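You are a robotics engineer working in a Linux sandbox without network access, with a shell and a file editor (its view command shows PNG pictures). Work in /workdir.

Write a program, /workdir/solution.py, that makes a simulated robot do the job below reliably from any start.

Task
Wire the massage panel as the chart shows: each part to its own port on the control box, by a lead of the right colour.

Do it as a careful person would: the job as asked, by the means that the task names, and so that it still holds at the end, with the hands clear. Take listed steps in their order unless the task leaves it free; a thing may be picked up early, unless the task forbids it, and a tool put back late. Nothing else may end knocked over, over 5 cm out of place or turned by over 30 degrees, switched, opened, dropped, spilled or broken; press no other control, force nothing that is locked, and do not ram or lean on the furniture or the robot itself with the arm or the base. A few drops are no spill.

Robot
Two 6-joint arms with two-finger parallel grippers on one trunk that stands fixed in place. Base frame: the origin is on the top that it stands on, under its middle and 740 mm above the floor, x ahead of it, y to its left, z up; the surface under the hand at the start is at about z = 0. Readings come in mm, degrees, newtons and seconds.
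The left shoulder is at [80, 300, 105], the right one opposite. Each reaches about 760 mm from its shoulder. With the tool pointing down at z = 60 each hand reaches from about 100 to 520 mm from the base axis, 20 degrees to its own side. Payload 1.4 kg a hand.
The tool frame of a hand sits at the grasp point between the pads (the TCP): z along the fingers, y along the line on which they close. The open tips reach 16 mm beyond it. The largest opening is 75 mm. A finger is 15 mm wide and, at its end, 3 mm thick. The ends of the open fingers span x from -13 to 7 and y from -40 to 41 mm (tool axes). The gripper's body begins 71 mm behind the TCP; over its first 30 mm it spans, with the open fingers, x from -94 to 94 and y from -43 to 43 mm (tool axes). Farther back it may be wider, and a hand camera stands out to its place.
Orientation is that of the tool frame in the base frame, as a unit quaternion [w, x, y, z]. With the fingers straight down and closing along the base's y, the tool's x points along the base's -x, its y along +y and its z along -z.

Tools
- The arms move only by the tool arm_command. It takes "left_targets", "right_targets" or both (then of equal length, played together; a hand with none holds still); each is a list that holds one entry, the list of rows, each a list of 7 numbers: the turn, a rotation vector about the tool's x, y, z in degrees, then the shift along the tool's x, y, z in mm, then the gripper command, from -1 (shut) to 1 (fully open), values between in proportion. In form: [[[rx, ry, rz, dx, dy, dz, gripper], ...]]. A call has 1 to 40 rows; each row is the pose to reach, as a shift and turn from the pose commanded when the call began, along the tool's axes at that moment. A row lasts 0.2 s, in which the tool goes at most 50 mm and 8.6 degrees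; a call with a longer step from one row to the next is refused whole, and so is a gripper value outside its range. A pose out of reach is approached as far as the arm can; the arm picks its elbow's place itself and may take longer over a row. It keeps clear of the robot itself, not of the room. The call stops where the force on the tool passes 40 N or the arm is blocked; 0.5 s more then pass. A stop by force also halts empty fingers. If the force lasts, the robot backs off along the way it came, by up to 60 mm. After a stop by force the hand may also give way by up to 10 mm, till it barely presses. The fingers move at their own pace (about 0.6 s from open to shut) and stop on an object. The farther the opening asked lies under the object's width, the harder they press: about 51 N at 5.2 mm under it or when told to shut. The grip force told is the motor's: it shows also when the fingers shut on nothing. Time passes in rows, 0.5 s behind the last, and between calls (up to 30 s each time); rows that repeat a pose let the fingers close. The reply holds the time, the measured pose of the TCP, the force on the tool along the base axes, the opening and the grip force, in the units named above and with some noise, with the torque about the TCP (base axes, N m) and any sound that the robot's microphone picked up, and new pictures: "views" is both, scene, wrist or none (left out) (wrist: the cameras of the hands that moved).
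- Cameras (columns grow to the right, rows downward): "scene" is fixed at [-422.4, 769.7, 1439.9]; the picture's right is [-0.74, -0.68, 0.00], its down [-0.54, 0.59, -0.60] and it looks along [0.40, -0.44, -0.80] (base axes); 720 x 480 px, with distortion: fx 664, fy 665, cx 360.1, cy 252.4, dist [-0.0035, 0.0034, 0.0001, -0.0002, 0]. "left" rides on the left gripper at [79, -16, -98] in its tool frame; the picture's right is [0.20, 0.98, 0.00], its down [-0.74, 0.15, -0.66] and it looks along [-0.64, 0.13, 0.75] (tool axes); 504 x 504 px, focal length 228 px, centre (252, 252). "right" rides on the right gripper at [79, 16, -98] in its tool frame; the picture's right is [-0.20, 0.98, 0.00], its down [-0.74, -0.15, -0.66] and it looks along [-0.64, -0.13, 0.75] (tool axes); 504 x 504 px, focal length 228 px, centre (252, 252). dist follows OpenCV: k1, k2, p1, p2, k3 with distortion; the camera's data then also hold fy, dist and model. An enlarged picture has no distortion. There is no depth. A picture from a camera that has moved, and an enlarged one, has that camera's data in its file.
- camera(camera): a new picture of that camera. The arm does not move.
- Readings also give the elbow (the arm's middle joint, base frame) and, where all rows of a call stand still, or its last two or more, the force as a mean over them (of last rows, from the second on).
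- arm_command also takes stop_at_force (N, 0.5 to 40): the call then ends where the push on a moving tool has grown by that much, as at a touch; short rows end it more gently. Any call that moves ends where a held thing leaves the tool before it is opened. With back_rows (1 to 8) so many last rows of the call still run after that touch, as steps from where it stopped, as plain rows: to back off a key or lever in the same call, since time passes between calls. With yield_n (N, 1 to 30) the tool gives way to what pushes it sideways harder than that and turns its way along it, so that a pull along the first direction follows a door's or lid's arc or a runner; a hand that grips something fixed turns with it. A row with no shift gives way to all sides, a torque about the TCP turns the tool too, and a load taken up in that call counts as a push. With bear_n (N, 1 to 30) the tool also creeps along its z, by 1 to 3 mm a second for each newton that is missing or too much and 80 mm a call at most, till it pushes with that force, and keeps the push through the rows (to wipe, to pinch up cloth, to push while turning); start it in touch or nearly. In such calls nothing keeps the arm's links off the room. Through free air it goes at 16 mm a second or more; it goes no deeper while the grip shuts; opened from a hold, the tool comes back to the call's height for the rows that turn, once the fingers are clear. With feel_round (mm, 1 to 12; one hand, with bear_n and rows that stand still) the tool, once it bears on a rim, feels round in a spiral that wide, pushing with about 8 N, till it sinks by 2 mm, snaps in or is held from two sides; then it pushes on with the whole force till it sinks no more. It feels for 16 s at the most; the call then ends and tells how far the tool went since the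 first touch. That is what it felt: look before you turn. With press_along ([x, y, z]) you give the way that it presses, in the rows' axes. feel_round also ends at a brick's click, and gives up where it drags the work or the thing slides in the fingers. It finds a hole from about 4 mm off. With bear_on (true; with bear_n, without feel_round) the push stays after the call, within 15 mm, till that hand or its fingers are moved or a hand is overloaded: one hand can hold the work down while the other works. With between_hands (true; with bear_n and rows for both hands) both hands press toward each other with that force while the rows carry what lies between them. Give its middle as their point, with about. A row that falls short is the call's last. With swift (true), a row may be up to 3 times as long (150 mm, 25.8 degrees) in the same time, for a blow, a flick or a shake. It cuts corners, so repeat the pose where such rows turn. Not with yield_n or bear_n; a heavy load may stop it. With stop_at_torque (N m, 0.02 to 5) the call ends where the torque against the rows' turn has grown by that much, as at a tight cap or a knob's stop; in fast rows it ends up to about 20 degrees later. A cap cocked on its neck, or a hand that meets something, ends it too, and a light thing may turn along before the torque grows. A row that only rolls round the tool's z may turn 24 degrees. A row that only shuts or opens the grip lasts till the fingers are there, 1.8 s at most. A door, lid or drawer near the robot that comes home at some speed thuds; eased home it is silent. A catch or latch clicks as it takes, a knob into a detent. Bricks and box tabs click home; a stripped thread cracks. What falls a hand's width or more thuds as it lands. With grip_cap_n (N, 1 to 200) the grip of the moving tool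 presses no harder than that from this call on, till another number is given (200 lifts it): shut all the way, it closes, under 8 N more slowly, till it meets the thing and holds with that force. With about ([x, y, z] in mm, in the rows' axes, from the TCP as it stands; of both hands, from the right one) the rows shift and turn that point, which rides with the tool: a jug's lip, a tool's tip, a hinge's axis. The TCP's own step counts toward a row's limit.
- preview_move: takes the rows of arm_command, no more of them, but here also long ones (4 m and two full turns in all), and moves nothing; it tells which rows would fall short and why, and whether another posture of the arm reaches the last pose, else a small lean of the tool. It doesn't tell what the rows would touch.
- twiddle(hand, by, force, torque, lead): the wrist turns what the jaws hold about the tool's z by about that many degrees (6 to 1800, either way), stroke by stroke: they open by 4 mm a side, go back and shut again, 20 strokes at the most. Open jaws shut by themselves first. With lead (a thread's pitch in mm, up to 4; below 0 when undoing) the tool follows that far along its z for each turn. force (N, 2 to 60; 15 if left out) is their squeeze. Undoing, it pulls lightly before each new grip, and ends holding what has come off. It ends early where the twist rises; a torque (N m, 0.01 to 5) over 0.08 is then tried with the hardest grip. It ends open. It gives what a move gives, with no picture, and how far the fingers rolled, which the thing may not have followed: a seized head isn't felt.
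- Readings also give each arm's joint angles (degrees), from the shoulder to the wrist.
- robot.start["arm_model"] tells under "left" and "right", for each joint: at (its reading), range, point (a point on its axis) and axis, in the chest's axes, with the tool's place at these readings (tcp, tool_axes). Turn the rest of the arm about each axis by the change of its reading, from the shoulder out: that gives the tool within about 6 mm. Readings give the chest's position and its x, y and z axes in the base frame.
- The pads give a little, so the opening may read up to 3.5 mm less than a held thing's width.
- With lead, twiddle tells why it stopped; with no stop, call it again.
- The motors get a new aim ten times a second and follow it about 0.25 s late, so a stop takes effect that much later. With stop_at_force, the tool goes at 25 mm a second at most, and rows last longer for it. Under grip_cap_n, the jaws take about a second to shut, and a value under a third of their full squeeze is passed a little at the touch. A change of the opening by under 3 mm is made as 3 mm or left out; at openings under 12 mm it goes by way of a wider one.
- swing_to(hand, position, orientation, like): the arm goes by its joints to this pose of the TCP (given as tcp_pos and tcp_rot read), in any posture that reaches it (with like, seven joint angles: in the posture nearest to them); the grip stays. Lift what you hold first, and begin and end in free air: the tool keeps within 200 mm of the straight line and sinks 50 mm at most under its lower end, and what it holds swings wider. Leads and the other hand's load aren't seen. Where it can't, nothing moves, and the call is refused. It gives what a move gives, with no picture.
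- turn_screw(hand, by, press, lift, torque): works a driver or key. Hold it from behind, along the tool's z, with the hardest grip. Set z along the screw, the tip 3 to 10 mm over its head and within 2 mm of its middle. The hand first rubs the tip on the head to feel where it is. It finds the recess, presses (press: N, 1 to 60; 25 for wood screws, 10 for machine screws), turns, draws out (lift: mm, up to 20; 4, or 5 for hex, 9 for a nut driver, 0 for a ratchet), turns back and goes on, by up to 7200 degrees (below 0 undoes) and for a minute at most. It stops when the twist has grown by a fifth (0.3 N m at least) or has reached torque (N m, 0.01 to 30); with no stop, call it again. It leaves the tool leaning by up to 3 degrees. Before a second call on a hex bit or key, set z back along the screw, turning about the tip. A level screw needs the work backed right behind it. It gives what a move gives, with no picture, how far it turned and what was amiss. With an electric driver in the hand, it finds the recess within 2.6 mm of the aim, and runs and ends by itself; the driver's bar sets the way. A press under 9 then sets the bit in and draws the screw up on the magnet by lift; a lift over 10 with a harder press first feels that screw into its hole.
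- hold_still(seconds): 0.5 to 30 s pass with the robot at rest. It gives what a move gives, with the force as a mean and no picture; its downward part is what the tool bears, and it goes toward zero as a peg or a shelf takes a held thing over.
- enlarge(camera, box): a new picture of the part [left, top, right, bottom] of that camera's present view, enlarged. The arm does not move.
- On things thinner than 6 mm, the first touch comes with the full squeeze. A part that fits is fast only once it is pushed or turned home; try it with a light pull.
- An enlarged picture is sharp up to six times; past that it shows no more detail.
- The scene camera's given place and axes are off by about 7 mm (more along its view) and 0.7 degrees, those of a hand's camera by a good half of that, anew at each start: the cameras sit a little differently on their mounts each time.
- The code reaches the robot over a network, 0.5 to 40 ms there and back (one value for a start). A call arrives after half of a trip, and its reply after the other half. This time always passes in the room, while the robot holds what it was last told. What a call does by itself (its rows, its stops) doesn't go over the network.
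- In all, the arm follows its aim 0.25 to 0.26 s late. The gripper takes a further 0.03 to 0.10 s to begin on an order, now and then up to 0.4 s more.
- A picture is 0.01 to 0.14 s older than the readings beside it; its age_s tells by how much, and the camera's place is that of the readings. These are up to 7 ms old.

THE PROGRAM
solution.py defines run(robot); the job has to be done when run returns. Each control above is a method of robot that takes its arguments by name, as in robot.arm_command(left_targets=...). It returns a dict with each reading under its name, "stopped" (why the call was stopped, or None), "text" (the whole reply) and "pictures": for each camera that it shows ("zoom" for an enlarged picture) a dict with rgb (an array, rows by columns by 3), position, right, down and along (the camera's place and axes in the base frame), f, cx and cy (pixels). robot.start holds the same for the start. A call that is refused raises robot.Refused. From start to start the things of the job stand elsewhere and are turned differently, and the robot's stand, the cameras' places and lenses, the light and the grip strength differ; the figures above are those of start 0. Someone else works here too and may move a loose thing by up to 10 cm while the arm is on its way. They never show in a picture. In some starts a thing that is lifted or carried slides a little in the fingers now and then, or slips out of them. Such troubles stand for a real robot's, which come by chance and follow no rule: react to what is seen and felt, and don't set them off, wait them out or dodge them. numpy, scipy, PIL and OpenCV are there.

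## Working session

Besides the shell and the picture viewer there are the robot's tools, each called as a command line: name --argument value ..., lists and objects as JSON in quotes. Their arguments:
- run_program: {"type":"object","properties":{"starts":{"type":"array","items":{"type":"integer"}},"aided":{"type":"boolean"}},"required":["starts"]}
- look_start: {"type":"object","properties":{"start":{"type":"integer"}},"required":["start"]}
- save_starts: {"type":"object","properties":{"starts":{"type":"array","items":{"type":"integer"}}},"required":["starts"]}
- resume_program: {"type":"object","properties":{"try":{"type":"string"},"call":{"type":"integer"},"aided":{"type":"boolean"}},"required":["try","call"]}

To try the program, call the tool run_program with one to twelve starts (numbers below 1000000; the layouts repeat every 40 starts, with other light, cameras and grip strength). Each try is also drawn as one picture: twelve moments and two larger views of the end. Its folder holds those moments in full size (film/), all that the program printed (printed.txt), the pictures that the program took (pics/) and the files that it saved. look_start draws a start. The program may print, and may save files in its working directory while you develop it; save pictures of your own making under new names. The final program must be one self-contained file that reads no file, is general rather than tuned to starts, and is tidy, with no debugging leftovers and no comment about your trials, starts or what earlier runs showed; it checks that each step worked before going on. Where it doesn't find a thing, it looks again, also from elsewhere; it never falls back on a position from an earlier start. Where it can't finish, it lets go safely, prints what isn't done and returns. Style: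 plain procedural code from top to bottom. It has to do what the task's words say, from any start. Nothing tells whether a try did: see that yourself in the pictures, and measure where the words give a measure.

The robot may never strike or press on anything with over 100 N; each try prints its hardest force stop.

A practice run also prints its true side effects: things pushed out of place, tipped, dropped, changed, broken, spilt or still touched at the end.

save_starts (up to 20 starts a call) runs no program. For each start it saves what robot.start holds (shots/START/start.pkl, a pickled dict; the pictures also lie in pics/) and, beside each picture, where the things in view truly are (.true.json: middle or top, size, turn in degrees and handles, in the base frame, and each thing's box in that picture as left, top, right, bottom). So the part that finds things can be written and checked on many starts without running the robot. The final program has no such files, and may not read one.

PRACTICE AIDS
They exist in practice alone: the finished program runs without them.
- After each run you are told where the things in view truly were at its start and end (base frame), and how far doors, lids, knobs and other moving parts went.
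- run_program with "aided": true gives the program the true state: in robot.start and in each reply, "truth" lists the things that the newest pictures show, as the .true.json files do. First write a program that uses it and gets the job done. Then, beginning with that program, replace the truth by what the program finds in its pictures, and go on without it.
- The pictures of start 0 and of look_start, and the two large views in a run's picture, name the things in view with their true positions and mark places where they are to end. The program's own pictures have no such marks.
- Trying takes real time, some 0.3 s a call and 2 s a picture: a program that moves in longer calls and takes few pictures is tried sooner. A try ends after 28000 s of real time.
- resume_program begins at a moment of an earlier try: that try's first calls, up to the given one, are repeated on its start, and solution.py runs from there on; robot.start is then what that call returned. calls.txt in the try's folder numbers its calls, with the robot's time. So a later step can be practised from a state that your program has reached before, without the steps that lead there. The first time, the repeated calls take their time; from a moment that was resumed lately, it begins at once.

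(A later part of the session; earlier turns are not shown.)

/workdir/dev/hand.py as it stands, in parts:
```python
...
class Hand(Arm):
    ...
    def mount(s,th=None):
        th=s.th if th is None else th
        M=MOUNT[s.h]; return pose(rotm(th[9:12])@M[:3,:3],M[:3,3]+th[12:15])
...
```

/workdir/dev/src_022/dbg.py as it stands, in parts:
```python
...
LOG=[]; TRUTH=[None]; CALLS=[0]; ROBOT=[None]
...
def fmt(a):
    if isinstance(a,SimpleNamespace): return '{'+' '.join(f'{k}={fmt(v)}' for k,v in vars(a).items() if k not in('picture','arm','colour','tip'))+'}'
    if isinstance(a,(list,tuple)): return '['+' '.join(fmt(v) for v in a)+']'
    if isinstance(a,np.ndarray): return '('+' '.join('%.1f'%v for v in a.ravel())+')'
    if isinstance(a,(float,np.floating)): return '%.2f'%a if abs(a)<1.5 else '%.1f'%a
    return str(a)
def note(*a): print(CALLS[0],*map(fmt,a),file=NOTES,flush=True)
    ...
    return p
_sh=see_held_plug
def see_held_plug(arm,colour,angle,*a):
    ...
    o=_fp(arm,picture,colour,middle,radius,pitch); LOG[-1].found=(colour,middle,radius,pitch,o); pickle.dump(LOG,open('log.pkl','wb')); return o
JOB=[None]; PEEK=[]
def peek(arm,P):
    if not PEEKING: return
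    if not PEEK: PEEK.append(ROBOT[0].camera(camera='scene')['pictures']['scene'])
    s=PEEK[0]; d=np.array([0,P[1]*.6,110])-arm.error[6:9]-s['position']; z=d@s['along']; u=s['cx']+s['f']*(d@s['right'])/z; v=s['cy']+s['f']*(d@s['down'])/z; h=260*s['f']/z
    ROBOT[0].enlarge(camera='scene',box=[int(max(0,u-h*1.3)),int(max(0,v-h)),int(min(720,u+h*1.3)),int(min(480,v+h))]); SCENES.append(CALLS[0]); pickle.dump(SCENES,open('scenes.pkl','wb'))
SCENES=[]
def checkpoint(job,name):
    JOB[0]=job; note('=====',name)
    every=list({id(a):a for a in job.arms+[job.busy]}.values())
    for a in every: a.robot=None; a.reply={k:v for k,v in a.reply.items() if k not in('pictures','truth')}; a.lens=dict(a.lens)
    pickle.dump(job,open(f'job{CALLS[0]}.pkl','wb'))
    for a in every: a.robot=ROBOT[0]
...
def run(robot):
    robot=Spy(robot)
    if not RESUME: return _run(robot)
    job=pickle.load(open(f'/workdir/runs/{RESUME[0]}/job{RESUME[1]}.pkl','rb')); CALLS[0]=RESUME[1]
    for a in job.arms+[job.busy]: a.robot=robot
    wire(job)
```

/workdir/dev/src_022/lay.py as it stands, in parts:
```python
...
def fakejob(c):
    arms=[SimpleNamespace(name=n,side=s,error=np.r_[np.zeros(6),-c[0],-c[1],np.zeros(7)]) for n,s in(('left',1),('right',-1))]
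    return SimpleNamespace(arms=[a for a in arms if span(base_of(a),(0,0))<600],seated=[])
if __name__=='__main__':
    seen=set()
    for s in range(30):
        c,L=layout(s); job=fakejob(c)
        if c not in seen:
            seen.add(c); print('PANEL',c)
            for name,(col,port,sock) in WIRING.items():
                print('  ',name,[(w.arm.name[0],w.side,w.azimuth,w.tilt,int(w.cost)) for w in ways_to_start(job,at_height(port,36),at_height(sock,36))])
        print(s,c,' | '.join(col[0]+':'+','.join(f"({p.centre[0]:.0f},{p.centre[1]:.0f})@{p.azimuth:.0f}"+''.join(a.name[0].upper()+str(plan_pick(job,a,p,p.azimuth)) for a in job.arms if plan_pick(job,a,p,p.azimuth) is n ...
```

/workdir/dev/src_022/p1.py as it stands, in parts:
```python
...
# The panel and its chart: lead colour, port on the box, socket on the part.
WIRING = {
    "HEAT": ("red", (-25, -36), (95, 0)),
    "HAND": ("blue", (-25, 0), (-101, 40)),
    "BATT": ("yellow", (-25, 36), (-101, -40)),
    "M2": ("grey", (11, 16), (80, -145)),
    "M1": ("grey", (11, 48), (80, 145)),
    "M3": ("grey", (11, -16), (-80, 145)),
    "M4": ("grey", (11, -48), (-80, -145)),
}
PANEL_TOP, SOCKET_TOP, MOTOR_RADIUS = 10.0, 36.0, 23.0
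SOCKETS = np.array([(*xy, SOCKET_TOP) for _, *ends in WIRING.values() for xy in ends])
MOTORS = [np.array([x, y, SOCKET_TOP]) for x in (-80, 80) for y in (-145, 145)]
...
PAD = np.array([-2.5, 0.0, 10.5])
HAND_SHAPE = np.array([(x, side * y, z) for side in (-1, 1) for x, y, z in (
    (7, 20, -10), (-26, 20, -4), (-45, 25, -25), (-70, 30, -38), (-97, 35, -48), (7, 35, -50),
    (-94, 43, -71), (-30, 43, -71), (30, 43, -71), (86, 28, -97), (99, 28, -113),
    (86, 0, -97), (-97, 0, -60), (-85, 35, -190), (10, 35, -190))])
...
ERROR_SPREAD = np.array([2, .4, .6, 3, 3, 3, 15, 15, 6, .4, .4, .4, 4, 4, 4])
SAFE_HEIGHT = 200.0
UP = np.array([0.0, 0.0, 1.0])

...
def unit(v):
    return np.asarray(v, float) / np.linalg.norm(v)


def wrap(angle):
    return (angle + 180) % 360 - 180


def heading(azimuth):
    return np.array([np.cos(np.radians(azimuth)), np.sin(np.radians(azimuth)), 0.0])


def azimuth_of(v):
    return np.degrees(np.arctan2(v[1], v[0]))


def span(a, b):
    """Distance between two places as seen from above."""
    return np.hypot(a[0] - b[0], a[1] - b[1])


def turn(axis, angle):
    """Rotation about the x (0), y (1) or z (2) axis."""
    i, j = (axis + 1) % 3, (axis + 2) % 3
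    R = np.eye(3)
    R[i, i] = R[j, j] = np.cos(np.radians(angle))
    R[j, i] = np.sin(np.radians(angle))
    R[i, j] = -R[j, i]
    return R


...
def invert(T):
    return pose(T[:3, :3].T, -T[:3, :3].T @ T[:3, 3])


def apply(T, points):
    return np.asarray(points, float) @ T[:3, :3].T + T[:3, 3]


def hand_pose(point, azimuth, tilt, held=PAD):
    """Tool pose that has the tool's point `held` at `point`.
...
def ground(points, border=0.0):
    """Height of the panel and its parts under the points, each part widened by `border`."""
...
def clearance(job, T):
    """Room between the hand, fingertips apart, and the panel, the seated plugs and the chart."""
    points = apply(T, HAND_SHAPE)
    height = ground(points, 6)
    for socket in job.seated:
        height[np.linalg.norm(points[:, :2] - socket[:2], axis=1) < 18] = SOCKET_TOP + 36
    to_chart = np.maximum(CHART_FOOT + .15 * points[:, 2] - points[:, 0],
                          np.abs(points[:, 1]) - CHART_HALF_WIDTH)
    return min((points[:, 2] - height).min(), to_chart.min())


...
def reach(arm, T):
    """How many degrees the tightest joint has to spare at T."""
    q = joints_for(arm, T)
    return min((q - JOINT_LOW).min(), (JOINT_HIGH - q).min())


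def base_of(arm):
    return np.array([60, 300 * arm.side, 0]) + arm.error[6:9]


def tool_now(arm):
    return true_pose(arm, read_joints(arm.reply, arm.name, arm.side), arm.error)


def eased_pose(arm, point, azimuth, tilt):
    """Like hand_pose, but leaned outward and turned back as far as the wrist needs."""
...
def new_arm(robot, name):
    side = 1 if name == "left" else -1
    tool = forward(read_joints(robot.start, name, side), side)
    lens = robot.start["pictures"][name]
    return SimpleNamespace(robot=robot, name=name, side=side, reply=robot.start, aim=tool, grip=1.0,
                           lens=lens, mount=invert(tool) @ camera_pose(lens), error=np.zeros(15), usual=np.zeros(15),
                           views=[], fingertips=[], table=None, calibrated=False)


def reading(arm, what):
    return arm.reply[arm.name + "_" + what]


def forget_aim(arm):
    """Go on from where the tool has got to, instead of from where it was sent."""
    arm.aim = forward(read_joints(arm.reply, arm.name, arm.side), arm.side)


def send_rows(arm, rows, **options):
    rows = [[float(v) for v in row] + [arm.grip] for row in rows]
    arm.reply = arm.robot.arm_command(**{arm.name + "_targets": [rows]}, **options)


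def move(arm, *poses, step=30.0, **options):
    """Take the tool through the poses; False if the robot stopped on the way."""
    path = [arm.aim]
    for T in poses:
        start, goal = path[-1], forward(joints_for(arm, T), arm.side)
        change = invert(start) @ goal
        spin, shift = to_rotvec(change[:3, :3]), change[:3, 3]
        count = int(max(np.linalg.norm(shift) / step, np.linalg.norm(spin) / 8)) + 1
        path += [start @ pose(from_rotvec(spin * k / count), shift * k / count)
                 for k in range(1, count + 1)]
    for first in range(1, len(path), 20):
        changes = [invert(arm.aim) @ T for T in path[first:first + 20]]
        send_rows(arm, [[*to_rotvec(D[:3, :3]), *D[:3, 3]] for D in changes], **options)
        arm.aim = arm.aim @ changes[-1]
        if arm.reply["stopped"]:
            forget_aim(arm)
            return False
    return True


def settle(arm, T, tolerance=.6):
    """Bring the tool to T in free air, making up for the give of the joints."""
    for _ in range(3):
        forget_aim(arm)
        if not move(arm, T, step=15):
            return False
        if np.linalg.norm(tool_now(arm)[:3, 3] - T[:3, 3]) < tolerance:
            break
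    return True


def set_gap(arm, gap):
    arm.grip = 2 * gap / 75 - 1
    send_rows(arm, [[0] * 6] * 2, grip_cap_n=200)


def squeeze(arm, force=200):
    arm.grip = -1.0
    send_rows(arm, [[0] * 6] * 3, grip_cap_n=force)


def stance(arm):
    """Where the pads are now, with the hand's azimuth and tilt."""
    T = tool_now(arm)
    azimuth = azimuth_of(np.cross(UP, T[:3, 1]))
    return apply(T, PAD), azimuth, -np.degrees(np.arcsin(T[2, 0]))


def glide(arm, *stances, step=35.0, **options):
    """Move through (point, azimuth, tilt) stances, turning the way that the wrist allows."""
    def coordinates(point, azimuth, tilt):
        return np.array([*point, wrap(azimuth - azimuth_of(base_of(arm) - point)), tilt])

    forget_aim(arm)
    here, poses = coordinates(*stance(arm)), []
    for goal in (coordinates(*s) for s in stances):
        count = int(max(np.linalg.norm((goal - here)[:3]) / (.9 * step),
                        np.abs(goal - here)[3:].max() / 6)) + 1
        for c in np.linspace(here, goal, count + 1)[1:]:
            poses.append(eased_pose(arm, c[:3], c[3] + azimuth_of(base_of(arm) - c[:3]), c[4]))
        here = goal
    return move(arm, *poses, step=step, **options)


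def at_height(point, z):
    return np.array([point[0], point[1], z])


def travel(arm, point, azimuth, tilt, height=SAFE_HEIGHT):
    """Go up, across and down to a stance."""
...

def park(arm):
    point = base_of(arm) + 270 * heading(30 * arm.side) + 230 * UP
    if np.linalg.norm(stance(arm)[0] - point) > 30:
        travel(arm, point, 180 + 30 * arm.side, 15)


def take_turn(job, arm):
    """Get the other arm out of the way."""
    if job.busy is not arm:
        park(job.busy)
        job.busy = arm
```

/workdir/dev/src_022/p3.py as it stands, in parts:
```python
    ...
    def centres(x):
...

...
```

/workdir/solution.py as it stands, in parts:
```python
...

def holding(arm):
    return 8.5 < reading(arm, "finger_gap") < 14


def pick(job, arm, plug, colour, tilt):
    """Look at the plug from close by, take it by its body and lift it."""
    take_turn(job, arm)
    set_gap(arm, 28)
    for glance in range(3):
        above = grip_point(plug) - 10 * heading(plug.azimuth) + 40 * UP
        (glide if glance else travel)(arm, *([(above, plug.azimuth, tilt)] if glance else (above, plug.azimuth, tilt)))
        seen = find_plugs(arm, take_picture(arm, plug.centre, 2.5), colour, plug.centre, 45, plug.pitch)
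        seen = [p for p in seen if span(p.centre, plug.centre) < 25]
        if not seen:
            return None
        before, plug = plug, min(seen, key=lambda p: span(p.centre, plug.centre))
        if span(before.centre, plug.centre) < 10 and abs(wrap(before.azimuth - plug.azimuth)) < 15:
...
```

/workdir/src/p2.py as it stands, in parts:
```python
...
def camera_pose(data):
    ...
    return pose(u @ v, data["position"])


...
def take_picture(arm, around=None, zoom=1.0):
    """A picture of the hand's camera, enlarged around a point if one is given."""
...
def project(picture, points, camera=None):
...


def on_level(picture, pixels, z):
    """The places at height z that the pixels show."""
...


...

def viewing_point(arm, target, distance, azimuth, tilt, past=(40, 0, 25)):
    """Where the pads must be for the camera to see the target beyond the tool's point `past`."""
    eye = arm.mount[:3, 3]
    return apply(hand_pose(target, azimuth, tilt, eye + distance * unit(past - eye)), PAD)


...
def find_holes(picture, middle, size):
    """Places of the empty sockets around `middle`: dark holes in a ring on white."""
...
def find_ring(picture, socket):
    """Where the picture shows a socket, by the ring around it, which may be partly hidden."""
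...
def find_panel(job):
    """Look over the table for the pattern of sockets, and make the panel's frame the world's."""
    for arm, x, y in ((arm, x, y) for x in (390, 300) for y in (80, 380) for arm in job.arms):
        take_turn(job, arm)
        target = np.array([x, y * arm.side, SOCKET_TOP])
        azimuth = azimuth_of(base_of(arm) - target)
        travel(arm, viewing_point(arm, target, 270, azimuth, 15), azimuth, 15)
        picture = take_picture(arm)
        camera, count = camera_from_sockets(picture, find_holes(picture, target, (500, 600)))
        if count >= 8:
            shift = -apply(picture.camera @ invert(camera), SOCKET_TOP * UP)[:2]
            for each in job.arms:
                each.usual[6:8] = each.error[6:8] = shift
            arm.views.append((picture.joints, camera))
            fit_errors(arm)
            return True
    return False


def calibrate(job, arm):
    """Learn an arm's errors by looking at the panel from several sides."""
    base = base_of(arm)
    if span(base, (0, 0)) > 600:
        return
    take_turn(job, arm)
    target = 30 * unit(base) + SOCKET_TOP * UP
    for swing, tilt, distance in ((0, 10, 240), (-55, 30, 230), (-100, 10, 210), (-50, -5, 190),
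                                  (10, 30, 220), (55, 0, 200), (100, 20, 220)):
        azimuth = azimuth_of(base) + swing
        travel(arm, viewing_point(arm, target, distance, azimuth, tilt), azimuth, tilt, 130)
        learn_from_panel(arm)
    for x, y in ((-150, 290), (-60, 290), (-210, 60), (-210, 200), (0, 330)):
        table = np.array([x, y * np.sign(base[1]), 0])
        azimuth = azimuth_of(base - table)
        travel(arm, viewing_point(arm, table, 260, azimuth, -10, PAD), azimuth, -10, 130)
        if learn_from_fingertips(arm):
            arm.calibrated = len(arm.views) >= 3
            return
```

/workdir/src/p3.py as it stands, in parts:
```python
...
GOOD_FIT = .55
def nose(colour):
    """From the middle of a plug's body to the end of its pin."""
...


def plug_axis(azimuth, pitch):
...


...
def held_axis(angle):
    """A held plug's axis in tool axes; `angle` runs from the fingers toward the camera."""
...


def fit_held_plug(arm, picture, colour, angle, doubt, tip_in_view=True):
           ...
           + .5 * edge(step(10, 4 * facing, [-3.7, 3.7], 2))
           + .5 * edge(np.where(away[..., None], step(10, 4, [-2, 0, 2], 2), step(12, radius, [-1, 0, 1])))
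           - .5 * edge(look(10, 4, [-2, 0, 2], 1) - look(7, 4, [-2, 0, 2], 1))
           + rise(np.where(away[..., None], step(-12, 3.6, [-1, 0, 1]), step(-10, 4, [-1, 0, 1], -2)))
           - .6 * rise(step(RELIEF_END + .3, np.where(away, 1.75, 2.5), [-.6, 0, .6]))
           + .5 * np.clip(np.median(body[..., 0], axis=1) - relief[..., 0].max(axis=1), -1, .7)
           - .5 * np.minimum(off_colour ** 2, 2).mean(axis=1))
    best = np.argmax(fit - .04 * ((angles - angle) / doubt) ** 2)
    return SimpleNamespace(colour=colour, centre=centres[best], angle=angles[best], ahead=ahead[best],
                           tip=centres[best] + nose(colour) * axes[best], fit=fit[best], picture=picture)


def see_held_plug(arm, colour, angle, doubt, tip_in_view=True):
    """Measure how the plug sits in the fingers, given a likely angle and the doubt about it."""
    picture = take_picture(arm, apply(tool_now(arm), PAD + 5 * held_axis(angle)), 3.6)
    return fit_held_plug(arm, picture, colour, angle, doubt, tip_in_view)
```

```bash
cd /workdir/src; python3 - <<'EOF'
s=open('p1.py').read()
a=s.index('WIRING = {'); b=s.index('PANEL_TOP, SOCKET_TOP')
s=s[:a]+'''WIRING = {
    "BATT": ("yellow", (-25, 36), (-101, -40)),
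    "HAND": ("blue", (-25, 0), (-101, 40)),
    "M1": ("grey", (11, 48), (80, 145)),
    "M2": ("grey", (11, 16), (80, -145)),
    "M3": ("grey", (11, -16), (-80, 145)),
    "HEAT": ("red", (-25, -36), (95, 0)),
    "M4": ("grey", (11, -48), (-80, -145)),
}
'''+s[b:]
s=s.replace("socket[:2], axis=1) < 18]","socket, axis=1) < 18]")
s=s.replace('''    return SimpleNamespace(robot=robot, name=name, side=side, reply=robot.start, aim=tool, grip=1.0,
                           lens=lens, mount=invert(tool) @ camera_pose(lens), error=np.zeros(15), usual=np.zeros(15),
                           views=[], fingertips=[], table=None, calibrated=False)
''','''    return SimpleNamespace(robot=robot, name=name, side=side, reply=robot.start, aim=tool, grip=1.0,
                           lens=lens, mount=invert(tool) @ camera_pose(lens), error=np.zeros(15),
                           usual=np.zeros(15), views=[], fingertips=[], table=None, held=None)
''')
s=s.replace('''def move(arm, *poses, step=30.0, **options):
    """Take the tool through the poses; False if the robot stopped on the way."""''','''def move(arm, *poses, step=30.0):
    """Take the tool through the poses, by at most `step` a row."""''')
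s=s.replace("*D[:3, 3]] for D in changes], **options)","*D[:3, 3]] for D in changes])")
s=s.replace('''            forget_aim(arm)
            return False
    return True
''','''            forget_aim(arm)
            raise RuntimeError(arm.reply["stopped"])
''')
s=s.replace('''        if not move(arm, T, step=15):
            return False
        if np.linalg.norm(tool_now(arm)[:3, 3] - T[:3, 3]) < tolerance:
            break
    return True
''','''        move(arm, T, step=15)
        if np.linalg.norm(tool_now(arm)[:3, 3] - T[:3, 3]) < tolerance:
            break
''')
a=s.index('def glide('); b=s.index('def park(')
s=s[:a]+'''def twist(arm, point, azimuth):
    """How far the hand is turned from the middle of the wrist's range."""
    return wrap(azimuth - azimuth_of(base_of(arm) - point))


def between(arm, start, goal, share):
    """A stance on the way from one to another, turning the way that the wrist allows."""
    point = start[0] + share * (goal[0] - start[0])
    turned = (1 - share) * twist(arm, *start[:2]) + share * twist(arm, *goal[:2])
    return point, azimuth_of(base_of(arm) - point) + turned, start[2] + share * (goal[2] - start[2])


def glide(arm, *stances, step=35.0):
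    """Move through (point, azimuth, tilt) stances in straight lines."""
    forget_aim(arm)
    here, poses = stance(arm), []
    for goal in stances:
        turned = max(abs(twist(arm, *goal[:2]) - twist(arm, *here[:2])), abs(goal[2] - here[2]))
        count = int(max(np.linalg.norm(goal[0] - here[0]) / (.9 * step), turned / 6)) + 1
        poses += [eased_pose(arm, *between(arm, here, goal, k / count)) for k in range(1, count + 1)]
        here = goal
    move(arm, *poses, step=step)


def travel(arm, goal, height=SAFE_HEIGHT, step=35.0):
    """Go up, across and down to a stance."""
    glide(arm, *[(at_height(point, max(point[2], height)), azimuth, tilt)
                 for point, azimuth, tilt in (stance(arm), goal)], goal, step=step)


'''+s[b:]
s=s.replace("travel(arm, point, 180 + 30 * arm.side, 15)","travel(arm, (point, 180 + 30 * arm.side, 15))")
s=s.replace('''def turn(axis, angle):''','''def at_height(point, z):
    return np.array([point[0], point[1], z], float)


def turn(axis, angle):''')
open('p1.py','w').write(s)

s=open('p2.py').read()
s=s.replace('''def viewing_point(arm, target, distance, azimuth, tilt, past=(40, 0, 25)):
    """Where the pads must be for the camera to see the target beyond the tool's point `past`."""
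    eye = arm.mount[:3, 3]
    return apply(hand_pose(target, azimuth, tilt, eye + distance * unit(past - eye)), PAD)
''','''def stance_for(place, azimuth, tilt, held):
    """The stance that has the tool's point `held` at `place`."""
    return apply(hand_pose(place, azimuth, tilt, held), PAD), azimuth, tilt


def viewing(arm, target, distance, azimuth, tilt, past=(40, 0, 25)):
    """The stance in which the camera sees the target beyond the tool's point `past`."""
    eye = arm.mount[:3, 3]
    return stance_for(target, azimuth, tilt, eye + distance * unit(past - eye))
''')
s=s.replace("travel(arm, viewing_point(arm, target, 270, azimuth, 15), azimuth, 15)","travel(arm, viewing(arm, target, 270, azimuth, 15))")
s=s.replace("travel(arm, viewing_point(arm, target, distance, azimuth, tilt), azimuth, tilt, 130)","travel(arm, viewing(arm, target, distance, azimuth, tilt), 130)")
s=s.replace("travel(arm, viewing_point(arm, table, 260, azimuth, -10, PAD), azimuth, -10, 130)","travel(arm, viewing(arm, table, 260, azimuth, -10, PAD), 130)")
s=s.replace('''    if span(base, (0, 0)) > 600:
        return
''','''    if span(base, (0, 0)) > 600:
        return False
''')
s=s.replace('''            arm.calibrated = len(arm.views) >= 3
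            return
''','''            return len(arm.views) >= 3
    return False
''')
open('p2.py','w').write(s)

t=open('p3.py').read()
a=t.index('def see_held_plug')
t=t[:a]+'''def holding(arm):
    return 8.5 < reading(arm, "finger_gap") < 14


def see_held_plug(arm, angle, doubt, tip_in_view=True):
    """Measure how the plug sits in the fingers, given a likely angle and the doubt about it."""
    if not holding(arm):
        raise RuntimeError("the plug is not in the fingers")
    picture = take_picture(arm, apply(tool_now(arm), PAD + 5 * held_axis(angle)), 3.6)
    held = fit_held_plug(arm, picture, arm.held.colour, angle, doubt, tip_in_view)
    if held.fit < 1.2 or not -2 < held.ahead < 14:
        raise RuntimeError("the plug sits badly in the fingers")
    arm.held = held


'''
t=t.replace('''    return SimpleNamespace(colour=colour, centre=centres[best], angle=angles[best], ahead=ahead[best],
                           tip=centres[best] + nose(colour) * axes[best], fit=fit[best], picture=picture)''','''    return SimpleNamespace(colour=colour, angle=angles[best], ahead=ahead[best], fit=fit[best],
                           tip=centres[best] + nose(colour) * axes[best])''')
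open('p3.py','w').write(t)
EOF
cat > p4.py <<'EOF'
# ---------------------------------------------------------------- planning

def spare(job, arm, point, azimuth, tilt, room=8):
    """True if the arm can stand there, and a little higher, with room around the hand."""
    T = hand_pose(point, azimuth, tilt)
    higher = hand_pose(point + 18 * UP, azimuth, tilt)
    return min(reach(arm, T), reach(arm, higher)) > 2 and clearance(job, T) > room


def grip_point(plug):
    return plug.centre - 7 * plug_axis(plug.azimuth, plug.pitch)


def plan_pick(job, arm, plug):
    """The handiest azimuth and tilt at which the arm can take a plug, or None."""
    liked = max(-15, plug.pitch - 62)
    options = sorted((2 * abs(swing) + abs(tilt - liked), plug.azimuth + swing, tilt)
                     for swing in (0, 10, -10, 20, -20) for tilt in range(-25, 35, 5)
                     if -68 < tilt - plug.pitch < 14)
    return next((SimpleNamespace(cost=cost, azimuth=azimuth, tilt=tilt) for cost, azimuth, tilt in options
                 if spare(job, arm, grip_point(plug) + 2 * UP, azimuth, tilt)), None)


def view_blocked(job, arm, socket, azimuth):
    """True if a seated plug would stand between the camera and the socket."""
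    sight = heading(azimuth + 8 * arm.side)[:2]
    others = [np.subtract(other, socket) for other in job.seated]
    return any(0 < other @ sight < 50 and abs(other @ [sight[1], -sight[0]]) < 11 for other in others)


def plan_insertion(job, arm, socket, liked, tilts=range(17, 42, 4)):
    """An azimuth close to `liked`, and a tilt, at which the arm can plug into a socket, or None."""
    options = sorted((abs(swing) + 3 * abs(tilt - tilts[0]) + 45 * view_blocked(job, arm, socket, liked + swing),
                      liked + swing, tilt) for swing in range(-170, 180, 10) for tilt in tilts)
    return next((SimpleNamespace(cost=cost, azimuth=azimuth, tilt=tilt) for cost, azimuth, tilt in options
                 if spare(job, arm, at_height(socket, SOCKET_TOP + 16), azimuth, tilt, 15)), None)


def plan_wall(job, arm, walls, tilt):
    """The first of the (point, azimuth) walls at which the arm can stand a plug upright."""
    for point, azimuth in walls:
        inward = heading(azimuth)
        if (spare(job, arm, point + 6 * inward + 12 * UP, azimuth, tilt)
                and spare(job, arm, point - 28 * inward + 10 * UP, azimuth, max(tilt, 30))):
            return point, azimuth
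    return None


def motor_walls(job, arm, anchor, socket, azimuth):
    """Places on the sides of the motors that have no plug yet, the handiest first."""
    walls = [(motor - MOTOR_RADIUS * heading(a), a) for motor in MOTORS for a in range(0, 360, 15)
             if all(span(motor, other) > 1 for other in job.seated)]
    return sorted((wall for wall in walls if span(wall[0], anchor) < 190),
                  key=lambda wall: span(wall[0], socket) + .5 * abs(twist(arm, *wall) - twist(arm, wall[0], azimuth))
                  + .5 * abs(wrap(wall[1] - azimuth_of(wall[0][:2] - anchor))))


def plan_second_end(job, plug, anchor, socket):
    """Which arm brings the free end of a lead from `anchor` to the socket, and how; or None."""
    plans = []
    for arm in job.arms:
        grip = plan_pick(job, arm, plug)
        fitting = grip and plan_insertion(job, arm, socket, azimuth_of(np.subtract(socket, anchor)))
        wall = fitting and plan_wall(job, arm, motor_walls(job, arm, anchor, socket, grip.azimuth), fitting.tilt)
        if wall:
            plans.append(SimpleNamespace(arm=arm, wall=wall, azimuth=fitting.azimuth, tilt=fitting.tilt,
                                         cost=.5 * fitting.cost + grip.cost + .3 * span(wall[0], socket)))
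    return min(plans, key=lambda plan: plan.cost, default=None)


def crosses_lead(job, start, end):
    """True if the way between two places, seen from above, cuts a lead that is in at both ends."""
    def left_of(a, b, point):
        return wrap(azimuth_of(np.subtract(point, a)) - azimuth_of(np.subtract(b, a))) > 0

    return any(left_of(start, end, a) != left_of(start, end, b) and left_of(a, b, start) != left_of(a, b, end)
               for _, a, b in WIRING.values() if a in job.seated and b in job.seated)


def plan_first_end(job, arm, lead):
    """To which side of the box the arm lays a lead out, and how it plugs it into its port; or None."""
    plans = []
    for side in (-1, 1):
        spot = at_height(lead.port, 15) + [0, 215 * side, 0]
        free_end = SimpleNamespace(centre=spot, azimuth=90 * side, pitch=30)
        walls = [(at_height((-7, 66 * side), SOCKET_TOP), swing - 90 * side) for swing in (0, 10, -10, 20, -20, 28, -28)]
        then = plan_second_end(job, free_end, lead.port, lead.socket)
        fitting = then and plan_insertion(job, arm, lead.port, -90 * side)
        wall = fitting and plan_wall(job, arm, walls, fitting.tilt)
        if wall:
            cost = (fitting.cost + then.cost + .3 * span(spot, lead.socket)
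                    + 150 * crosses_lead(job, (-7, 90 * side), lead.port))
            plans.append(SimpleNamespace(arm=arm, wall=wall, azimuth=fitting.azimuth, tilt=fitting.tilt,
                                         cost=cost, side=side, spot=spot))
    return min(plans, key=lambda plan: plan.cost, default=None)


# ---------------------------------------------------------------- looking for plugs

def look_at(job, place, distance, azimuth=None):
    """Bring the nearest arm's camera over a place, as steeply as it can, and return that arm."""
    arm = min(job.arms, key=lambda arm: span(base_of(arm), place))
    take_turn(job, arm)
    if azimuth is None:
        azimuth = azimuth_of(base_of(arm) - place)
    if abs(reading(arm, "finger_gap") - OPEN_GAP) > 4:
        set_gap(arm, OPEN_GAP)
    stances = [viewing(arm, place, distance, azimuth, tilt) for tilt in range(-20, 45, 5)]
    travel(arm, next((s for s in stances if reach(arm, hand_pose(*s)) > 2), stances[6]))
    return arm


def look_for(job, colour, place, radius, pitches, azimuth=None):
    """The loose plugs of a colour around a place, except those that have fooled the hand twice."""
    arm = look_at(job, place, 280, azimuth)
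    plugs = find_plugs(arm, take_picture(arm, place, 210 / radius), colour, place, radius, pitches)
    return [plug for plug in plugs if all(span(plug.centre, socket) > 30 for socket in job.seated)
            and sum(span(plug.centre, missed) < 10 for missed in job.missed) < 2]


def find_loose_lead(job, lead, plans):
    """Search the table for a plug of the lead's colour; return it with the arm that can take it."""
    side = min(plans, key=lambda plan: plan.cost).arm.side
    rows = (.5, -.5, 1, -1) if lead.colour == "yellow" else (1, -1, .4, -.4)
    places = [(-170, 290 * row * side) for row in rows]
    places.sort(key=lambda place: place[1] * USUAL_SIDE.get(lead.colour, 0) < 0)
    places += [(x, y * side) for x in (60, -280) for y in (330, -330, 110, -110)]
    for place in lead.lost_at[-1:] + places:
        options = []
        for plug in look_for(job, lead.colour, at_height(place, 6), 150, (0, 20)):
            for arm in job.arms:
                grip = plan_pick(job, arm, plug)
                cost = next((plan.cost for plan in plans if plan.arm is arm), 1000)
                if grip and all(span(plug.centre, spot) > 90 for spot in job.abandoned):
                    options.append((cost + grip.cost + .5 * abs(plug.centre[1]) - 100 * plug.fit, arm, plug))
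        if options:
            return min(options, key=lambda option: option[0])[1:]
    raise RuntimeError(f"no {lead.colour} lead is in reach")


def find_free_end(job, lead, anchor):
    """Look from several sides for the plug that points away from the lead's seated end."""
    outward = azimuth_of(lead.spot[:2] - anchor)
    for swing in np.sign(wrap(180 - outward)) * np.array([50, 0, -40]):
        for plug in look_for(job, lead.colour, lead.spot, 100, (5, 25, 50), outward + swing):
            askew = abs(wrap(plug.azimuth - azimuth_of(plug.centre[:2] - anchor)))
            if span(plug.centre, anchor) < 265 and (askew < 50 or lead.colour != "grey"):
                return plug
    raise RuntimeError("the free end is not to be seen")


def check_sockets(job):
    """Forget the seated plugs whose sockets show empty from two sides."""
    suspects = list(job.seated)
    for azimuth in (180, 130):
        if suspects:
            picture = take_picture(look_at(job, SOCKET_TOP * UP, 300, azimuth))
            holes = find_holes(picture, (0, 0), (280, 360))
            suspects = [socket for socket in suspects if any(span(socket, hole) < 7 for hole in holes)]
            note('check',len(holes),suspects)
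    for socket in suspects:
        del job.seated[socket]


# ---------------------------------------------------------------- handling a plug

def pick(job, arm, sighted):
    """Look at the plug from close by, take it by its body and lift it a little."""
    take_turn(job, arm)
    job.missed.append(sighted.centre)
    plug, height = sighted, SAFE_HEIGHT
    grip = plan_pick(job, arm, plug)
    for _ in range(3):
        travel(arm, (grip_point(plug) - 10 * heading(grip.azimuth) + 40 * UP, grip.azimuth, grip.tilt), height)
        before, plug = plug, find_again(arm, take_picture(arm, plug.centre, 2.5), sighted)
        grip, height = plan_pick(job, arm, plug), 0
        note('pick',plug,grip)
        if plug.fit < GOOD_FIT or not grip:
            raise RuntimeError("the plug can't be taken where it was seen")
        if span(before.centre, plug.centre) < 8 and abs(wrap(before.azimuth - plug.azimuth)) < 15:
            break
    point, azimuth, tilt = grip_point(plug), grip.azimuth, grip.tilt
    glide(arm, (point + 22 * UP, azimuth, tilt))
    settle(arm, hand_pose(point + 7 * UP, azimuth, tilt), 1)
    move(arm, hand_pose(point - 2.5 * UP, azimuth, tilt), step=5)
    point[2] = stance(arm)[0][2] + 1.2
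    note('  probe',stance(arm)[0]-grip_point(plug),reading(arm,'wrist_force'))
    move(arm, hand_pose(point, azimuth, tilt))
    squeeze(arm)
    note('  gap',reading(arm,'finger_gap'),reading(arm,'finger_force'))
    if not holding(arm):
        raise RuntimeError("the fingers missed the plug")
    angle = 90 - plug.pitch + tilt
    arm.held = SimpleNamespace(colour=plug.colour, angle=angle, tip=PAD + 30 * held_axis(angle))
    glide(arm, (point + 40 * UP - 15 * heading(azimuth), azimuth, tilt), step=15)
    see_held_plug(arm, angle, 6)
    job.missed.pop()


def carry(arm, landing, goal):
    """Lift a whole lead, take it round the panel's front, land its far end and lay it out toward `goal`."""
    here, azimuth, _ = stance(arm)
    above = at_height(landing + 55 * heading(goal[1]), CARRY_HEIGHT)
    route = [(at_height(here + 40 * heading(azimuth + 180), CARRY_HEIGHT), azimuth, 15)]
    if here[1] * above[1] < 0:
        route += [(at_height((-200, 170 * np.sign(y)), CARRY_HEIGHT), goal[1], 15) for y in (here[1], above[1])]
    glide(arm, *route, (above, goal[1], 15), step=25)
    peek(arm,above)
    glide(arm, goal, step=18)
    peek(arm,above)


def swing_over(arm, goal, anchor):
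    """Take a lead's free end to a stance, as high over the other leads as its length allows."""
    start, route = stance(arm), []
    for share in np.linspace(0, 1, 8):
        point, azimuth, tilt = between(arm, start, goal, share)
        dome = 50 + np.sqrt(max(205 ** 2 - span(point, anchor) ** 2, 0))
        height = min(dome, SAFE_HEIGHT, point[2] + 1.2 * span(start[0], goal[0]))
        route.append((at_height(point, max(point[2], height)), azimuth, tilt))
    glide(arm, *route, goal, step=22)


def before_wall(arm, plan, height=0):
    """The stance in which the held plug's pin points at the wall from just in front of it."""
    point, azimuth = plan.wall
    return stance_for(point - 7 * heading(azimuth) + (height - 15) * UP, azimuth, plan.tilt, arm.held.tip)


def stand_upright(arm, plan):
    """Draw the pin up a wall under a light grip, pushing on till the plug has swung upright."""
    (point, azimuth), tilt = plan.wall, plan.tilt
    inward = heading(azimuth)
    see_held_plug(arm, arm.held.angle, 8)
    start = before_wall(arm, plan)
    glide(arm, before_wall(arm, plan, 30), start, step=15)
    squeeze(arm, 3)
    move(arm, hand_pose(start[0] + 13 * inward, azimuth, tilt), step=5)
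    push, lean = 2.0, 20.0
    for _ in range(7):
        height = (arm.held.ahead + nose(arm.held.colour)) * np.cos(np.radians(lean / 2)) - 9
        move(arm, hand_pose(point + push * inward + height * UP, azimuth, tilt), step=3)
        note('  push',push,stance(arm)[0]-point,reading(arm,'wrist_force'),reading(arm,'finger_force'))
        see_held_plug(arm, tilt + lean / 2, 10, False)
        lean = arm.held.angle - tilt
        if lean < 3:
            break
        push += min(.3 * lean + .5, 7)
    squeeze(arm)
    away = point - 16 * inward + height * UP
    move(arm, hand_pose(away, azimuth, tilt), hand_pose(away + 35 * UP, azimuth, tilt), step=10)
    see_held_plug(arm, arm.held.angle, 5)


def insert(arm, socket, azimuth, tilt):
    """Set the pin down by the socket, hop it into the hole as the camera shows, and push it home."""
    def tip_at(point):
        return hand_pose(point, azimuth, tilt, arm.held.tip)

    aim, floor = socket - 7.5 * heading(azimuth) - 4.5 * UP, None
    settle(arm, tip_at(aim + 12 * UP), 1.5)
    see_held_plug(arm, arm.held.angle, 4)
    if abs(arm.held.angle + 2 - tilt) > 8:
        return False
    for hop in range(8):
        move(arm, tip_at(aim + 10 * UP - 5 * heading(azimuth + 30)), tip_at(aim + 7 * UP), tip_at(aim), step=2.5)
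        picture = take_picture(arm, socket, 3.6)
        tip = apply(picture.tool, arm.held.tip)
        miss = find_ring(picture, socket) - on_level(picture, project(picture, tip), SOCKET_TOP)
        note('  hop',hop,'aim',aim-socket,'tip',tip-socket,'miss',miss[:2],reading(arm,'wrist_force'))
        if floor is None:
            floor = tip[2]
            aim[2] = floor - 3
        elif floor - tip[2] > 1.5 or np.linalg.norm(miss) < .6 + .1 * hop:
            send_rows(arm, [[0] * 6] * 2, bear_n=28, feel_round=3, press_along=held_axis(tilt).tolist())
            forget_aim(arm)
            note('  feel',apply(tool_now(arm),arm.held.tip)-socket,reading(arm,'wrist_force'),[l[:70] for l in arm.reply['text'].split('\n') if not l.startswith(('left','right','chest','t:'))])
            if "snap" in arm.reply["text"]:
                return True
            floor = None
        move(arm, tip_at(at_height(apply(tool_now(arm), arm.held.tip), aim[2] + 10)), step=4)
        aim += miss
        if floor is None:
            return False
    return False


def let_go(arm):
    """Open the fingers and draw them straight up along the lead."""
    set_gap(arm, 23)
    arm.held = None
    point, azimuth, tilt = stance(arm)
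    glide(arm, (point + 40 * UP, azimuth, tilt), step=12)
    glide(arm, (at_height(point, max(point[2] + 40, SAFE_HEIGHT)), azimuth, tilt), step=20)


def plug_in(job, plan, socket, transfer):
    """Stand the held plug upright and seat it; `transfer` takes it from stance to stance."""
    arm, place = plan.arm, at_height(socket, SOCKET_TOP)
    for _ in range(4):
        if arm.held.angle > plan.tilt + 5:
            transfer(before_wall(arm, plan, 50))
            stand_upright(arm, plan)
        fitting = plan_insertion(job, arm, socket, plan.azimuth, arm.held.angle + np.array([2, 4, 0, 6]))
        note(' fitting',fitting)
        if not fitting:
            break
        transfer(stance_for(place + 14 * UP - 7.5 * heading(fitting.azimuth), fitting.azimuth, fitting.tilt, arm.held.tip))
        if insert(arm, place, fitting.azimuth, fitting.tilt):
            job.seated[socket] = SimpleNamespace(arm=arm, stance=stance(arm), held=arm.held)
            peek(arm,place)
            let_go(arm)
            return
    raise RuntimeError("the plug did not go in")


def unplug(job, socket):
    """Take a seated plug as it was let go, pull it out, and return the arm that holds it."""
    arm, (point, azimuth, tilt) = job.seated[socket].arm, job.seated[socket].stance
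    take_turn(job, arm)
    set_gap(arm, OPEN_GAP)
    travel(arm, (point + 35 * UP, azimuth, tilt), step=22)
    settle(arm, hand_pose(point + 2 * UP, azimuth, tilt), 1)
    squeeze(arm)
    if not holding(arm):
        raise RuntimeError("the fingers missed the seated plug")
    arm.held = job.seated.pop(socket).held
    glide(arm, (point + 35 * UP, azimuth, tilt), step=4)
    see_held_plug(arm, arm.held.angle, 6)
    return arm


def lay_down(job, arm, lead):
    """Put the held plug on the table: out from its seated end, or where both arms can reach it."""
    anchor = next((end for end in (lead.port, lead.socket) if end in job.seated), None)
    tilt = max(-15, arm.held.angle - 90)
    if anchor:
        place, azimuth = lead.spot, azimuth_of(lead.spot[:2] - anchor)
    else:
        place, azimuth = at_height((-225, 110 * arm.side), 0), 180 + 30 * arm.side
    drop = (np.linalg.norm(arm.held.tip - PAD) + 1) * np.cos(np.radians(arm.held.angle - tilt))
    goal = at_height(place, ground(place, 30) + max(10, drop + 4)), azimuth, tilt
    if anchor:
        swing_over(arm, goal, anchor)
    else:
        carry(arm, place - 230 * heading(azimuth), goal)
    lead.lost_at.append(place)
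    let_go(arm)


# ---------------------------------------------------------------- the job

def first_end(job, lead, anchor=None):
    """Plug a lead into its port, with its other end laid out beside the box.

    The lead comes from the table, or out of the socket `anchor`. An arm that can take it but
    can't plug it in puts it down for the other.
    """
    plans = [plan for plan in (plan_first_end(job, arm, lead) for arm in job.arms) if plan]
    note('plans',[(p.arm.name,p) for p in plans])
    if not plans:
        raise RuntimeError("the port is out of reach")
    if anchor:
        arm = unplug(job, anchor)
    else:
        arm, plug = find_loose_lead(job, lead, plans)
        pick(job, arm, plug)
    plan = next((plan for plan in plans if plan.arm is arm), None)
    if not plan:
        lay_down(job, arm, lead)
        return
    lead.spot, lead.setbacks = plan.spot, 0
    carry(arm, plan.spot + [0, 35 * plan.side, 0], before_wall(arm, plan, 50))
    plug_in(job, plan, lead.port, lambda goal: travel(arm, goal, LOW_HEIGHT, 20))


def second_end(job, lead, anchor):
    """Plug in the free end of a lead whose other end is in the socket `anchor`."""
    socket = lead.socket if anchor == lead.port else lead.port
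    lead.setbacks += 1
    plug = find_free_end(job, lead, anchor)
    plan = plan_second_end(job, plug, anchor, socket)
    note('free',plug,plan and plan.arm.name,plan)
    if not plan:
        raise RuntimeError("the free end is out of reach")
    pick(job, plan.arm, plug)
    plug_in(job, plan, socket, lambda goal: swing_over(plan.arm, goal, anchor))
    check_sockets(job)


def recover(job, lead):
    """After a setback, put down what is held and bring the hand up, open and empty."""
    arm = job.busy
    try:
        if arm.held and reading(arm, "finger_gap") > 1.5:
            squeeze(arm)
            lay_down(job, arm, lead)
            return
    except (RuntimeError, arm.robot.Refused) as trouble:
        print(f"{lead.name}: {trouble}.")
    lead.lost_at.append(stance(arm)[0])
    let_go(arm)


def connect(job, lead):
    """Work on a lead till both its ends are seated, or the attempts are used up."""
    for _ in range(12):
        seated = [end for end in (lead.port, lead.socket) if end in job.seated]
        if len(seated) == 2:
            return
        checkpoint(job,lead.name,len(seated))
        try:
            if seated and lead.setbacks < 3:
                second_end(job, lead, seated[0])
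            else:
                first_end(job, lead, *seated)
        except (RuntimeError, job.busy.robot.Refused) as trouble:
            print(f"{lead.name}: {trouble}.")
            note('TROUBLE',trouble)
            peek(job.busy,stance(job.busy)[0])
            recover(job, lead)


def unwired(job):
    return [lead for lead in job.leads if lead.port not in job.seated or lead.socket not in job.seated]


def wire(job):
    for _ in range(2):
        for lead in unwired(job):
            job.abandoned = [other.spot for other in unwired(job) if other is not lead and other.port in job.seated]
            connect(job, lead)
    park(job.busy)


def run(robot):
    arms = [new_arm(robot, name) for name in ("left", "right")]
    leads = [SimpleNamespace(name=name, colour=colour, port=port, socket=socket, spot=None, setbacks=0, lost_at=[])
             for name, (colour, port, socket) in WIRING.items()]
    job = SimpleNamespace(arms=arms, busy=arms[1], leads=leads, seated={}, missed=[], abandoned=[])
    try:
        if not find_panel(job):
            raise RuntimeError("the panel was not found")
        job.arms = [arm for arm in arms if calibrate(job, arm)]
        wire(job)
    except (RuntimeError, robot.Refused) as trouble:
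        print(f"Stopped: {trouble}.")
    left = [lead.name for lead in unwired(job)]
    print(f"Not wired: {', '.join(left)}." if left else "All seven parts are wired.")
EOF
python3 - <<'EOF'
s=open('/workdir/src/p1.py').read()
s=s.replace('''SAFE_HEIGHT = 200.0
''','''# Heights of the pads: over the seated plugs, over the wired leads, and with a whole lead hanging.
LOW_HEIGHT, SAFE_HEIGHT, CARRY_HEIGHT = 108.0, 210.0, 315.0
OPEN_GAP = 28.0
''')
s=s.replace('''PANEL_TOP, SOCKET_TOP, MOTOR''','''# The side of the panel (left 1, right -1) on which the search for a lead begins.
USUAL_SIDE = {"red": 1, "blue": -1}
PANEL_TOP, SOCKET_TOP, MOTOR''',1)
open('/workdir/src/p1.py','w').write(s)
s=open('/workdir/src/dbg.py').read()
a=s.index('_sh=see_held_plug'); b=s.index('JOB=[None]')
s=s[:a]+'''_sh=fit_held_plug
def fit_held_plug(arm,picture,colour,angle,*a):
    h=_sh(arm,picture,colour,angle,*a); c=h.tip-nose(colour)*held_axis(h.angle); LOG[-1].held=(colour,angle,c,h.angle); LOG[-1].args=a; LOG[-1].by=sys._getframe(2).f_code.co_name; pickle.dump(LOG,open('log.pkl','wb'))
    C=np.mean([a.error[6:9] for a in JOB[0].arms],0)*[1,1,0]; P=apply(picture.tool,c)
    t=[t for t in LOG[-1].truth if np.linalg.norm(t['centre']+C-P)<25]
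    note('  held',h,'tilt %.1f'%np.degrees(np.arccos(-(picture.tool[:3,:3]@held_axis(h.angle))[2])),[x.get('tilt') for x in t]); return h
_fp=find_plugs
def find_plugs(arm,picture,colour,middle,radius,pitch):
    o=_fp(arm,picture,colour,middle,radius,pitch); LOG[-1].found=(colour,middle,radius,pitch,o); pickle.dump(LOG,open('log.pkl','wb')); note(' look',arm.name,middle,o); return o
_fa=find_again
def find_again(arm,picture,earlier):
    o=_fa(arm,picture,earlier); LOG[-1].found=(earlier.colour,earlier,0,0,[o]); pickle.dump(LOG,open('log.pkl','wb')); return o
'''+s[b:]
s=s.replace("('picture','arm','colour','tip')","('picture','arm','colour','tip','eye')")
s=s.replace("def checkpoint(job,name):\n    JOB[0]=job; note('=====',name)","def checkpoint(job,*name):\n    JOB[0]=job; note('=====',*name,'t',job.busy.reply['t'])")
s=s.replace("    wire(job)","    wire(job); print([l.name for l in unwired(job)])")
open('/workdir/src/dbg.py','w').write(s)
s=open('/workdir/src/lay.py').read()
a=s.index("if __name__")
s=s[:a].replace("seated=[]","seated={}")+'''if __name__=='__main__':
    import time
    for c in ((381,33),(416,68),(416,-3),(381,386)):
        job=fakejob(c); print('PANEL',c)
        for name,(col,port,sock) in WIRING.items():
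            t0=time.time(); lead=SimpleNamespace(port=port,socket=sock); P=[p for p in (plan_first_end(job,a,lead) for a in job.arms) if p]
            job.seated[port]=1; p=min(P,key=lambda p:p.cost); q=plan_second_end(job,SimpleNamespace(centre=p.spot,azimuth=90*p.side,pitch=40),port,sock); job.seated[sock]=1
            print('  ',name,[(w.arm.name[0],w.side,w.azimuth,w.tilt,w.wall[1],int(w.cost)) for w in P],'then',q.arm.name[0],q.wall[0][:2].round(),q.wall[1],round(q.azimuth),q.tilt,'%.1fs'%(time.time()-t0))
'''
open('/workdir/src/lay.py','w').write(s)
EOF
python3 lay.py
```

```text
PANEL (381, 33)
   BATT [('l', -1, 90, 17, 90, 72), ('r', -1, 150, 17, 118, 132)] then r [ -80. -122.] 270 -135 17 0.1s
   HAND [('l', -1, 100, 17, 90, 138), ('r', 1, -90, 17, -110, 82)] then l [-80. 122.] 90 152 17 0.1s
   M1 [('l', 1, -140, 17, -110, 107), ('r', 1, -80, 21, -110, 79)] then l [ 68. 125.] 60 75 17 0.2s
   M2 [('l', -1, 180, 17, 90, 168), ('r', -1, 180, 17, 118, 123)] then r [  74. -123.] 285 -67 17 0.2s
   M3 [('l', -1, 80, 17, 90, 304), ('r', -1, 180, 17, 118, 384)] then r [ -74. -123.] 255 189 29 0.2s
   HEAT [('l', -1, 100, 17, 90, 227), ('r', -1, 190, 17, 118, 317)] then r [ -68. -125.] 240 -103 25 0.2s
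   M4 [('l', -1, 80, 17, 110, 106), ('r', -1, 180, 17, 118, 186)] then r [ -68. -125.] 240 -133 17 0.2s
PANEL (416, 68)
   BATT [('l', -1, 90, 17, 90, 72)] then r [ -80. -122.] 270 -135 17 0.1s
   HAND [('l', 1, -110, 21, -110, 114)] then l [-80. 122.] 90 152 17 0.1s
   M1 [('l', 1, -140, 17, -110, 107), ('r', 1, -80, 37, -118, 127)] then l [ 74. 123.] 75 75 17 0.2s
   M2 [('l', -1, 180, 17, 90, 178)] then r [  80. -122.] 270 -87 17 0.2s
   M3 [('l', -1, 80, 17, 90, 325)] then r [ -74. -123.] 255 219 33 0.2s
   HEAT [('l', -1, 100, 17, 90, 249)] then r [ -68. -125.] 240 -123 33 0.3s
   M4 [('l', -1, 80, 17, 110, 106)] then r [ -68. -125.] 240 -133 17 0.2s
PANEL (416, -3)
   BATT [('l', -1, 90, 17, 90, 72), ('r', -1, 150, 17, 110, 132)] then r [ -80. -122.] 270 -135 17 0.1s
   HAND [('l', -1, 100, 17, 90, 138), ('r', 1, -90, 17, -110, 82)] then l [-80. 122.] 90 152 17 0.1s
   M1 [('l', 1, -140, 17, -118, 107), ('r', 1, -80, 21, -110, 79)] then l [ 74. 123.] 75 75 17 0.2s
   M2 [('l', -1, 180, 17, 90, 173), ('r', -1, 180, 17, 110, 128)] then r [  74. -123.] 285 -77 17 0.2s
   M3 [('l', -1, 80, 17, 90, 297), ('r', -1, 180, 17, 110, 377)] then r [ -74. -123.] 255 199 21 0.2s
   HEAT [('l', -1, 100, 17, 90, 232), ('r', -1, 110, 17, 110, 287)] then r [ -68. -125.] 240 -113 25 0.2s
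   M4 [('l', -1, 80, 21, 110, 118), ('r', -1, 180, 17, 110, 186)] then r [ -68. -125.] 240 -133 17 0.2s
PANEL (381, 386)
   BATT [('l', -1, 90, 17, 90, 72)] then l [ -80. -122.] 270 -135 17 0.0s
   HAND [('l', 1, -90, 17, -110, 104)] then l [-68. 125.] 120 152 17 0.0s
   M1 [('l', 1, -80, 17, -110, 132)] then l [ 92. 125.] 120 125 17 0.1s
   M2 [('l', -1, 180, 17, 90, 173)] then l [  80. -122.] 270 -77 17 0.1s
   M3 [('l', -1, 80, 17, 90, 177)] then l [-68. 125.] 120 119 17 0.0s
   HEAT [('l', -1, 100, 17, 90, 190)] then l [ -68. -125.] 240 87 17 0.1s
   M4 [('l', -1, 80, 17, 110, 106)] then l [ -68. -125.] 240 -133 17 0.1s
```

```bash
cd /workdir/src; python3 - <<'EOF'
s=open('p1.py').read()
s=s.replace('''        height[np.linalg.norm(points[:, :2] - socket, axis=1) < 18] = SOCKET_TOP + 36
''','''        over_plug = np.linalg.norm(points[:, :2] - socket, axis=1) < 18
        height[over_plug & (HAND_SHAPE[:, 2] < -20)] = SOCKET_TOP + 28
''')
open('p1.py','w').write(s)
EOF
python3 lay.py
```

```text
PANEL (381, 33)
   BATT [('l', -1, 90, 17, 90, 72), ('r', -1, 150, 17, 118, 132)] then r [ -80. -122.] 270 -135 17 0.1s
   HAND [('l', 1, -110, 17, -110, 102), ('r', 1, -90, 17, -90, 82)] then l [-80. 122.] 90 152 17 0.1s
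   M1 [('l', 1, -100, 17, -110, 67), ('r', 1, -90, 17, -90, 57)] then l [ 68. 125.] 60 75 17 0.2s
   M2 [('l', -1, 110, 17, 90, 53), ('r', -1, 180, 17, 118, 123)] then r [  74. -123.] 285 -67 17 0.2s
   M3 [('l', 1, -120, 17, -110, 68), ('r', 1, -90, 17, -90, 38)] then l [-68. 125.] 120 119 17 0.1s
   HEAT [('l', -1, 100, 17, 90, 227), ('r', -1, 120, 17, 118, 247)] then r [ -68. -125.] 240 -103 25 0.2s
   M4 [('l', -1, 110, 17, 90, 71), ('r', -1, 120, 17, 118, 81)] then r [ -68. -125.] 240 -133 17 0.1s
PANEL (416, 68)
   BATT [('l', -1, 90, 17, 90, 72)] then r [ -80. -122.] 270 -135 17 0.1s
   HAND [('l', 1, -110, 17, -100, 102)] then l [-80. 122.] 90 152 17 0.1s
   M1 [('l', 1, -100, 17, -100, 67)] then l [ 74. 123.] 75 75 17 0.2s
   M2 [('l', -1, 110, 17, 90, 63)] then r [  80. -122.] 270 -87 17 0.2s
   M3 [('l', 1, -120, 17, -100, 68)] then l [-68. 125.] 120 119 17 0.2s
   HEAT [('l', -1, 100, 17, 90, 245)] then r [ -68. -125.] 240 -103 37 0.2s
   M4 [('l', -1, 110, 17, 90, 71)] then r [ -68. -125.] 240 -133 17 0.1s
PANEL (416, -3)
   BATT [('l', -1, 90, 17, 90, 72), ('r', -1, 150, 17, 110, 132)] then r [ -80. -122.] 270 -135 17 0.1s
   HAND [('l', 1, -130, 17, -118, 122), ('r', 1, -90, 17, -90, 82)] then l [-80. 122.] 90 152 17 0.1s
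   M1 [('l', 1, -120, 17, -118, 87), ('r', 1, -90, 17, -90, 57)] then l [ 74. 123.] 75 75 17 0.2s
   M2 [('l', -1, 110, 17, 90, 58), ('r', -1, 140, 29, 118, 124)] then r [  74. -123.] 285 -77 17 0.2s
   M3 [('l', 1, -150, 17, -118, 98), ('r', 1, -90, 17, -90, 38)] then l [-68. 125.] 120 119 17 0.1s
   HEAT [('l', -1, 100, 17, 90, 232), ('r', -1, 120, 17, 110, 252)] then r [ -68. -125.] 240 -113 25 0.2s
   M4 [('l', -1, 110, 17, 90, 71), ('r', -1, 120, 17, 110, 81)] then r [ -68. -125.] 240 -133 17 0.1s
PANEL (381, 386)
   BATT [('l', -1, 90, 17, 90, 72)] then l [ -80. -122.] 270 -135 17 0.0s
   HAND [('l', 1, -90, 17, -90, 104)] then l [-68. 125.] 120 152 17 0.0s
   M1 [('l', 1, -90, 17, -90, 122)] then l [ 92. 125.] 120 125 17 0.1s
   M2 [('l', -1, 110, 17, 90, 58)] then l [  80. -122.] 270 -77 17 0.0s
   M3 [('l', 1, -90, 17, -90, 58)] then l [-68. 125.] 120 119 17 0.0s
   HEAT [('l', -1, 100, 17, 90, 190)] then l [ -68. -125.] 240 87 17 0.1s
   M4 [('l', -1, 110, 17, 90, 71)] then l [ -68. -125.] 240 -133 17 0.1s
```

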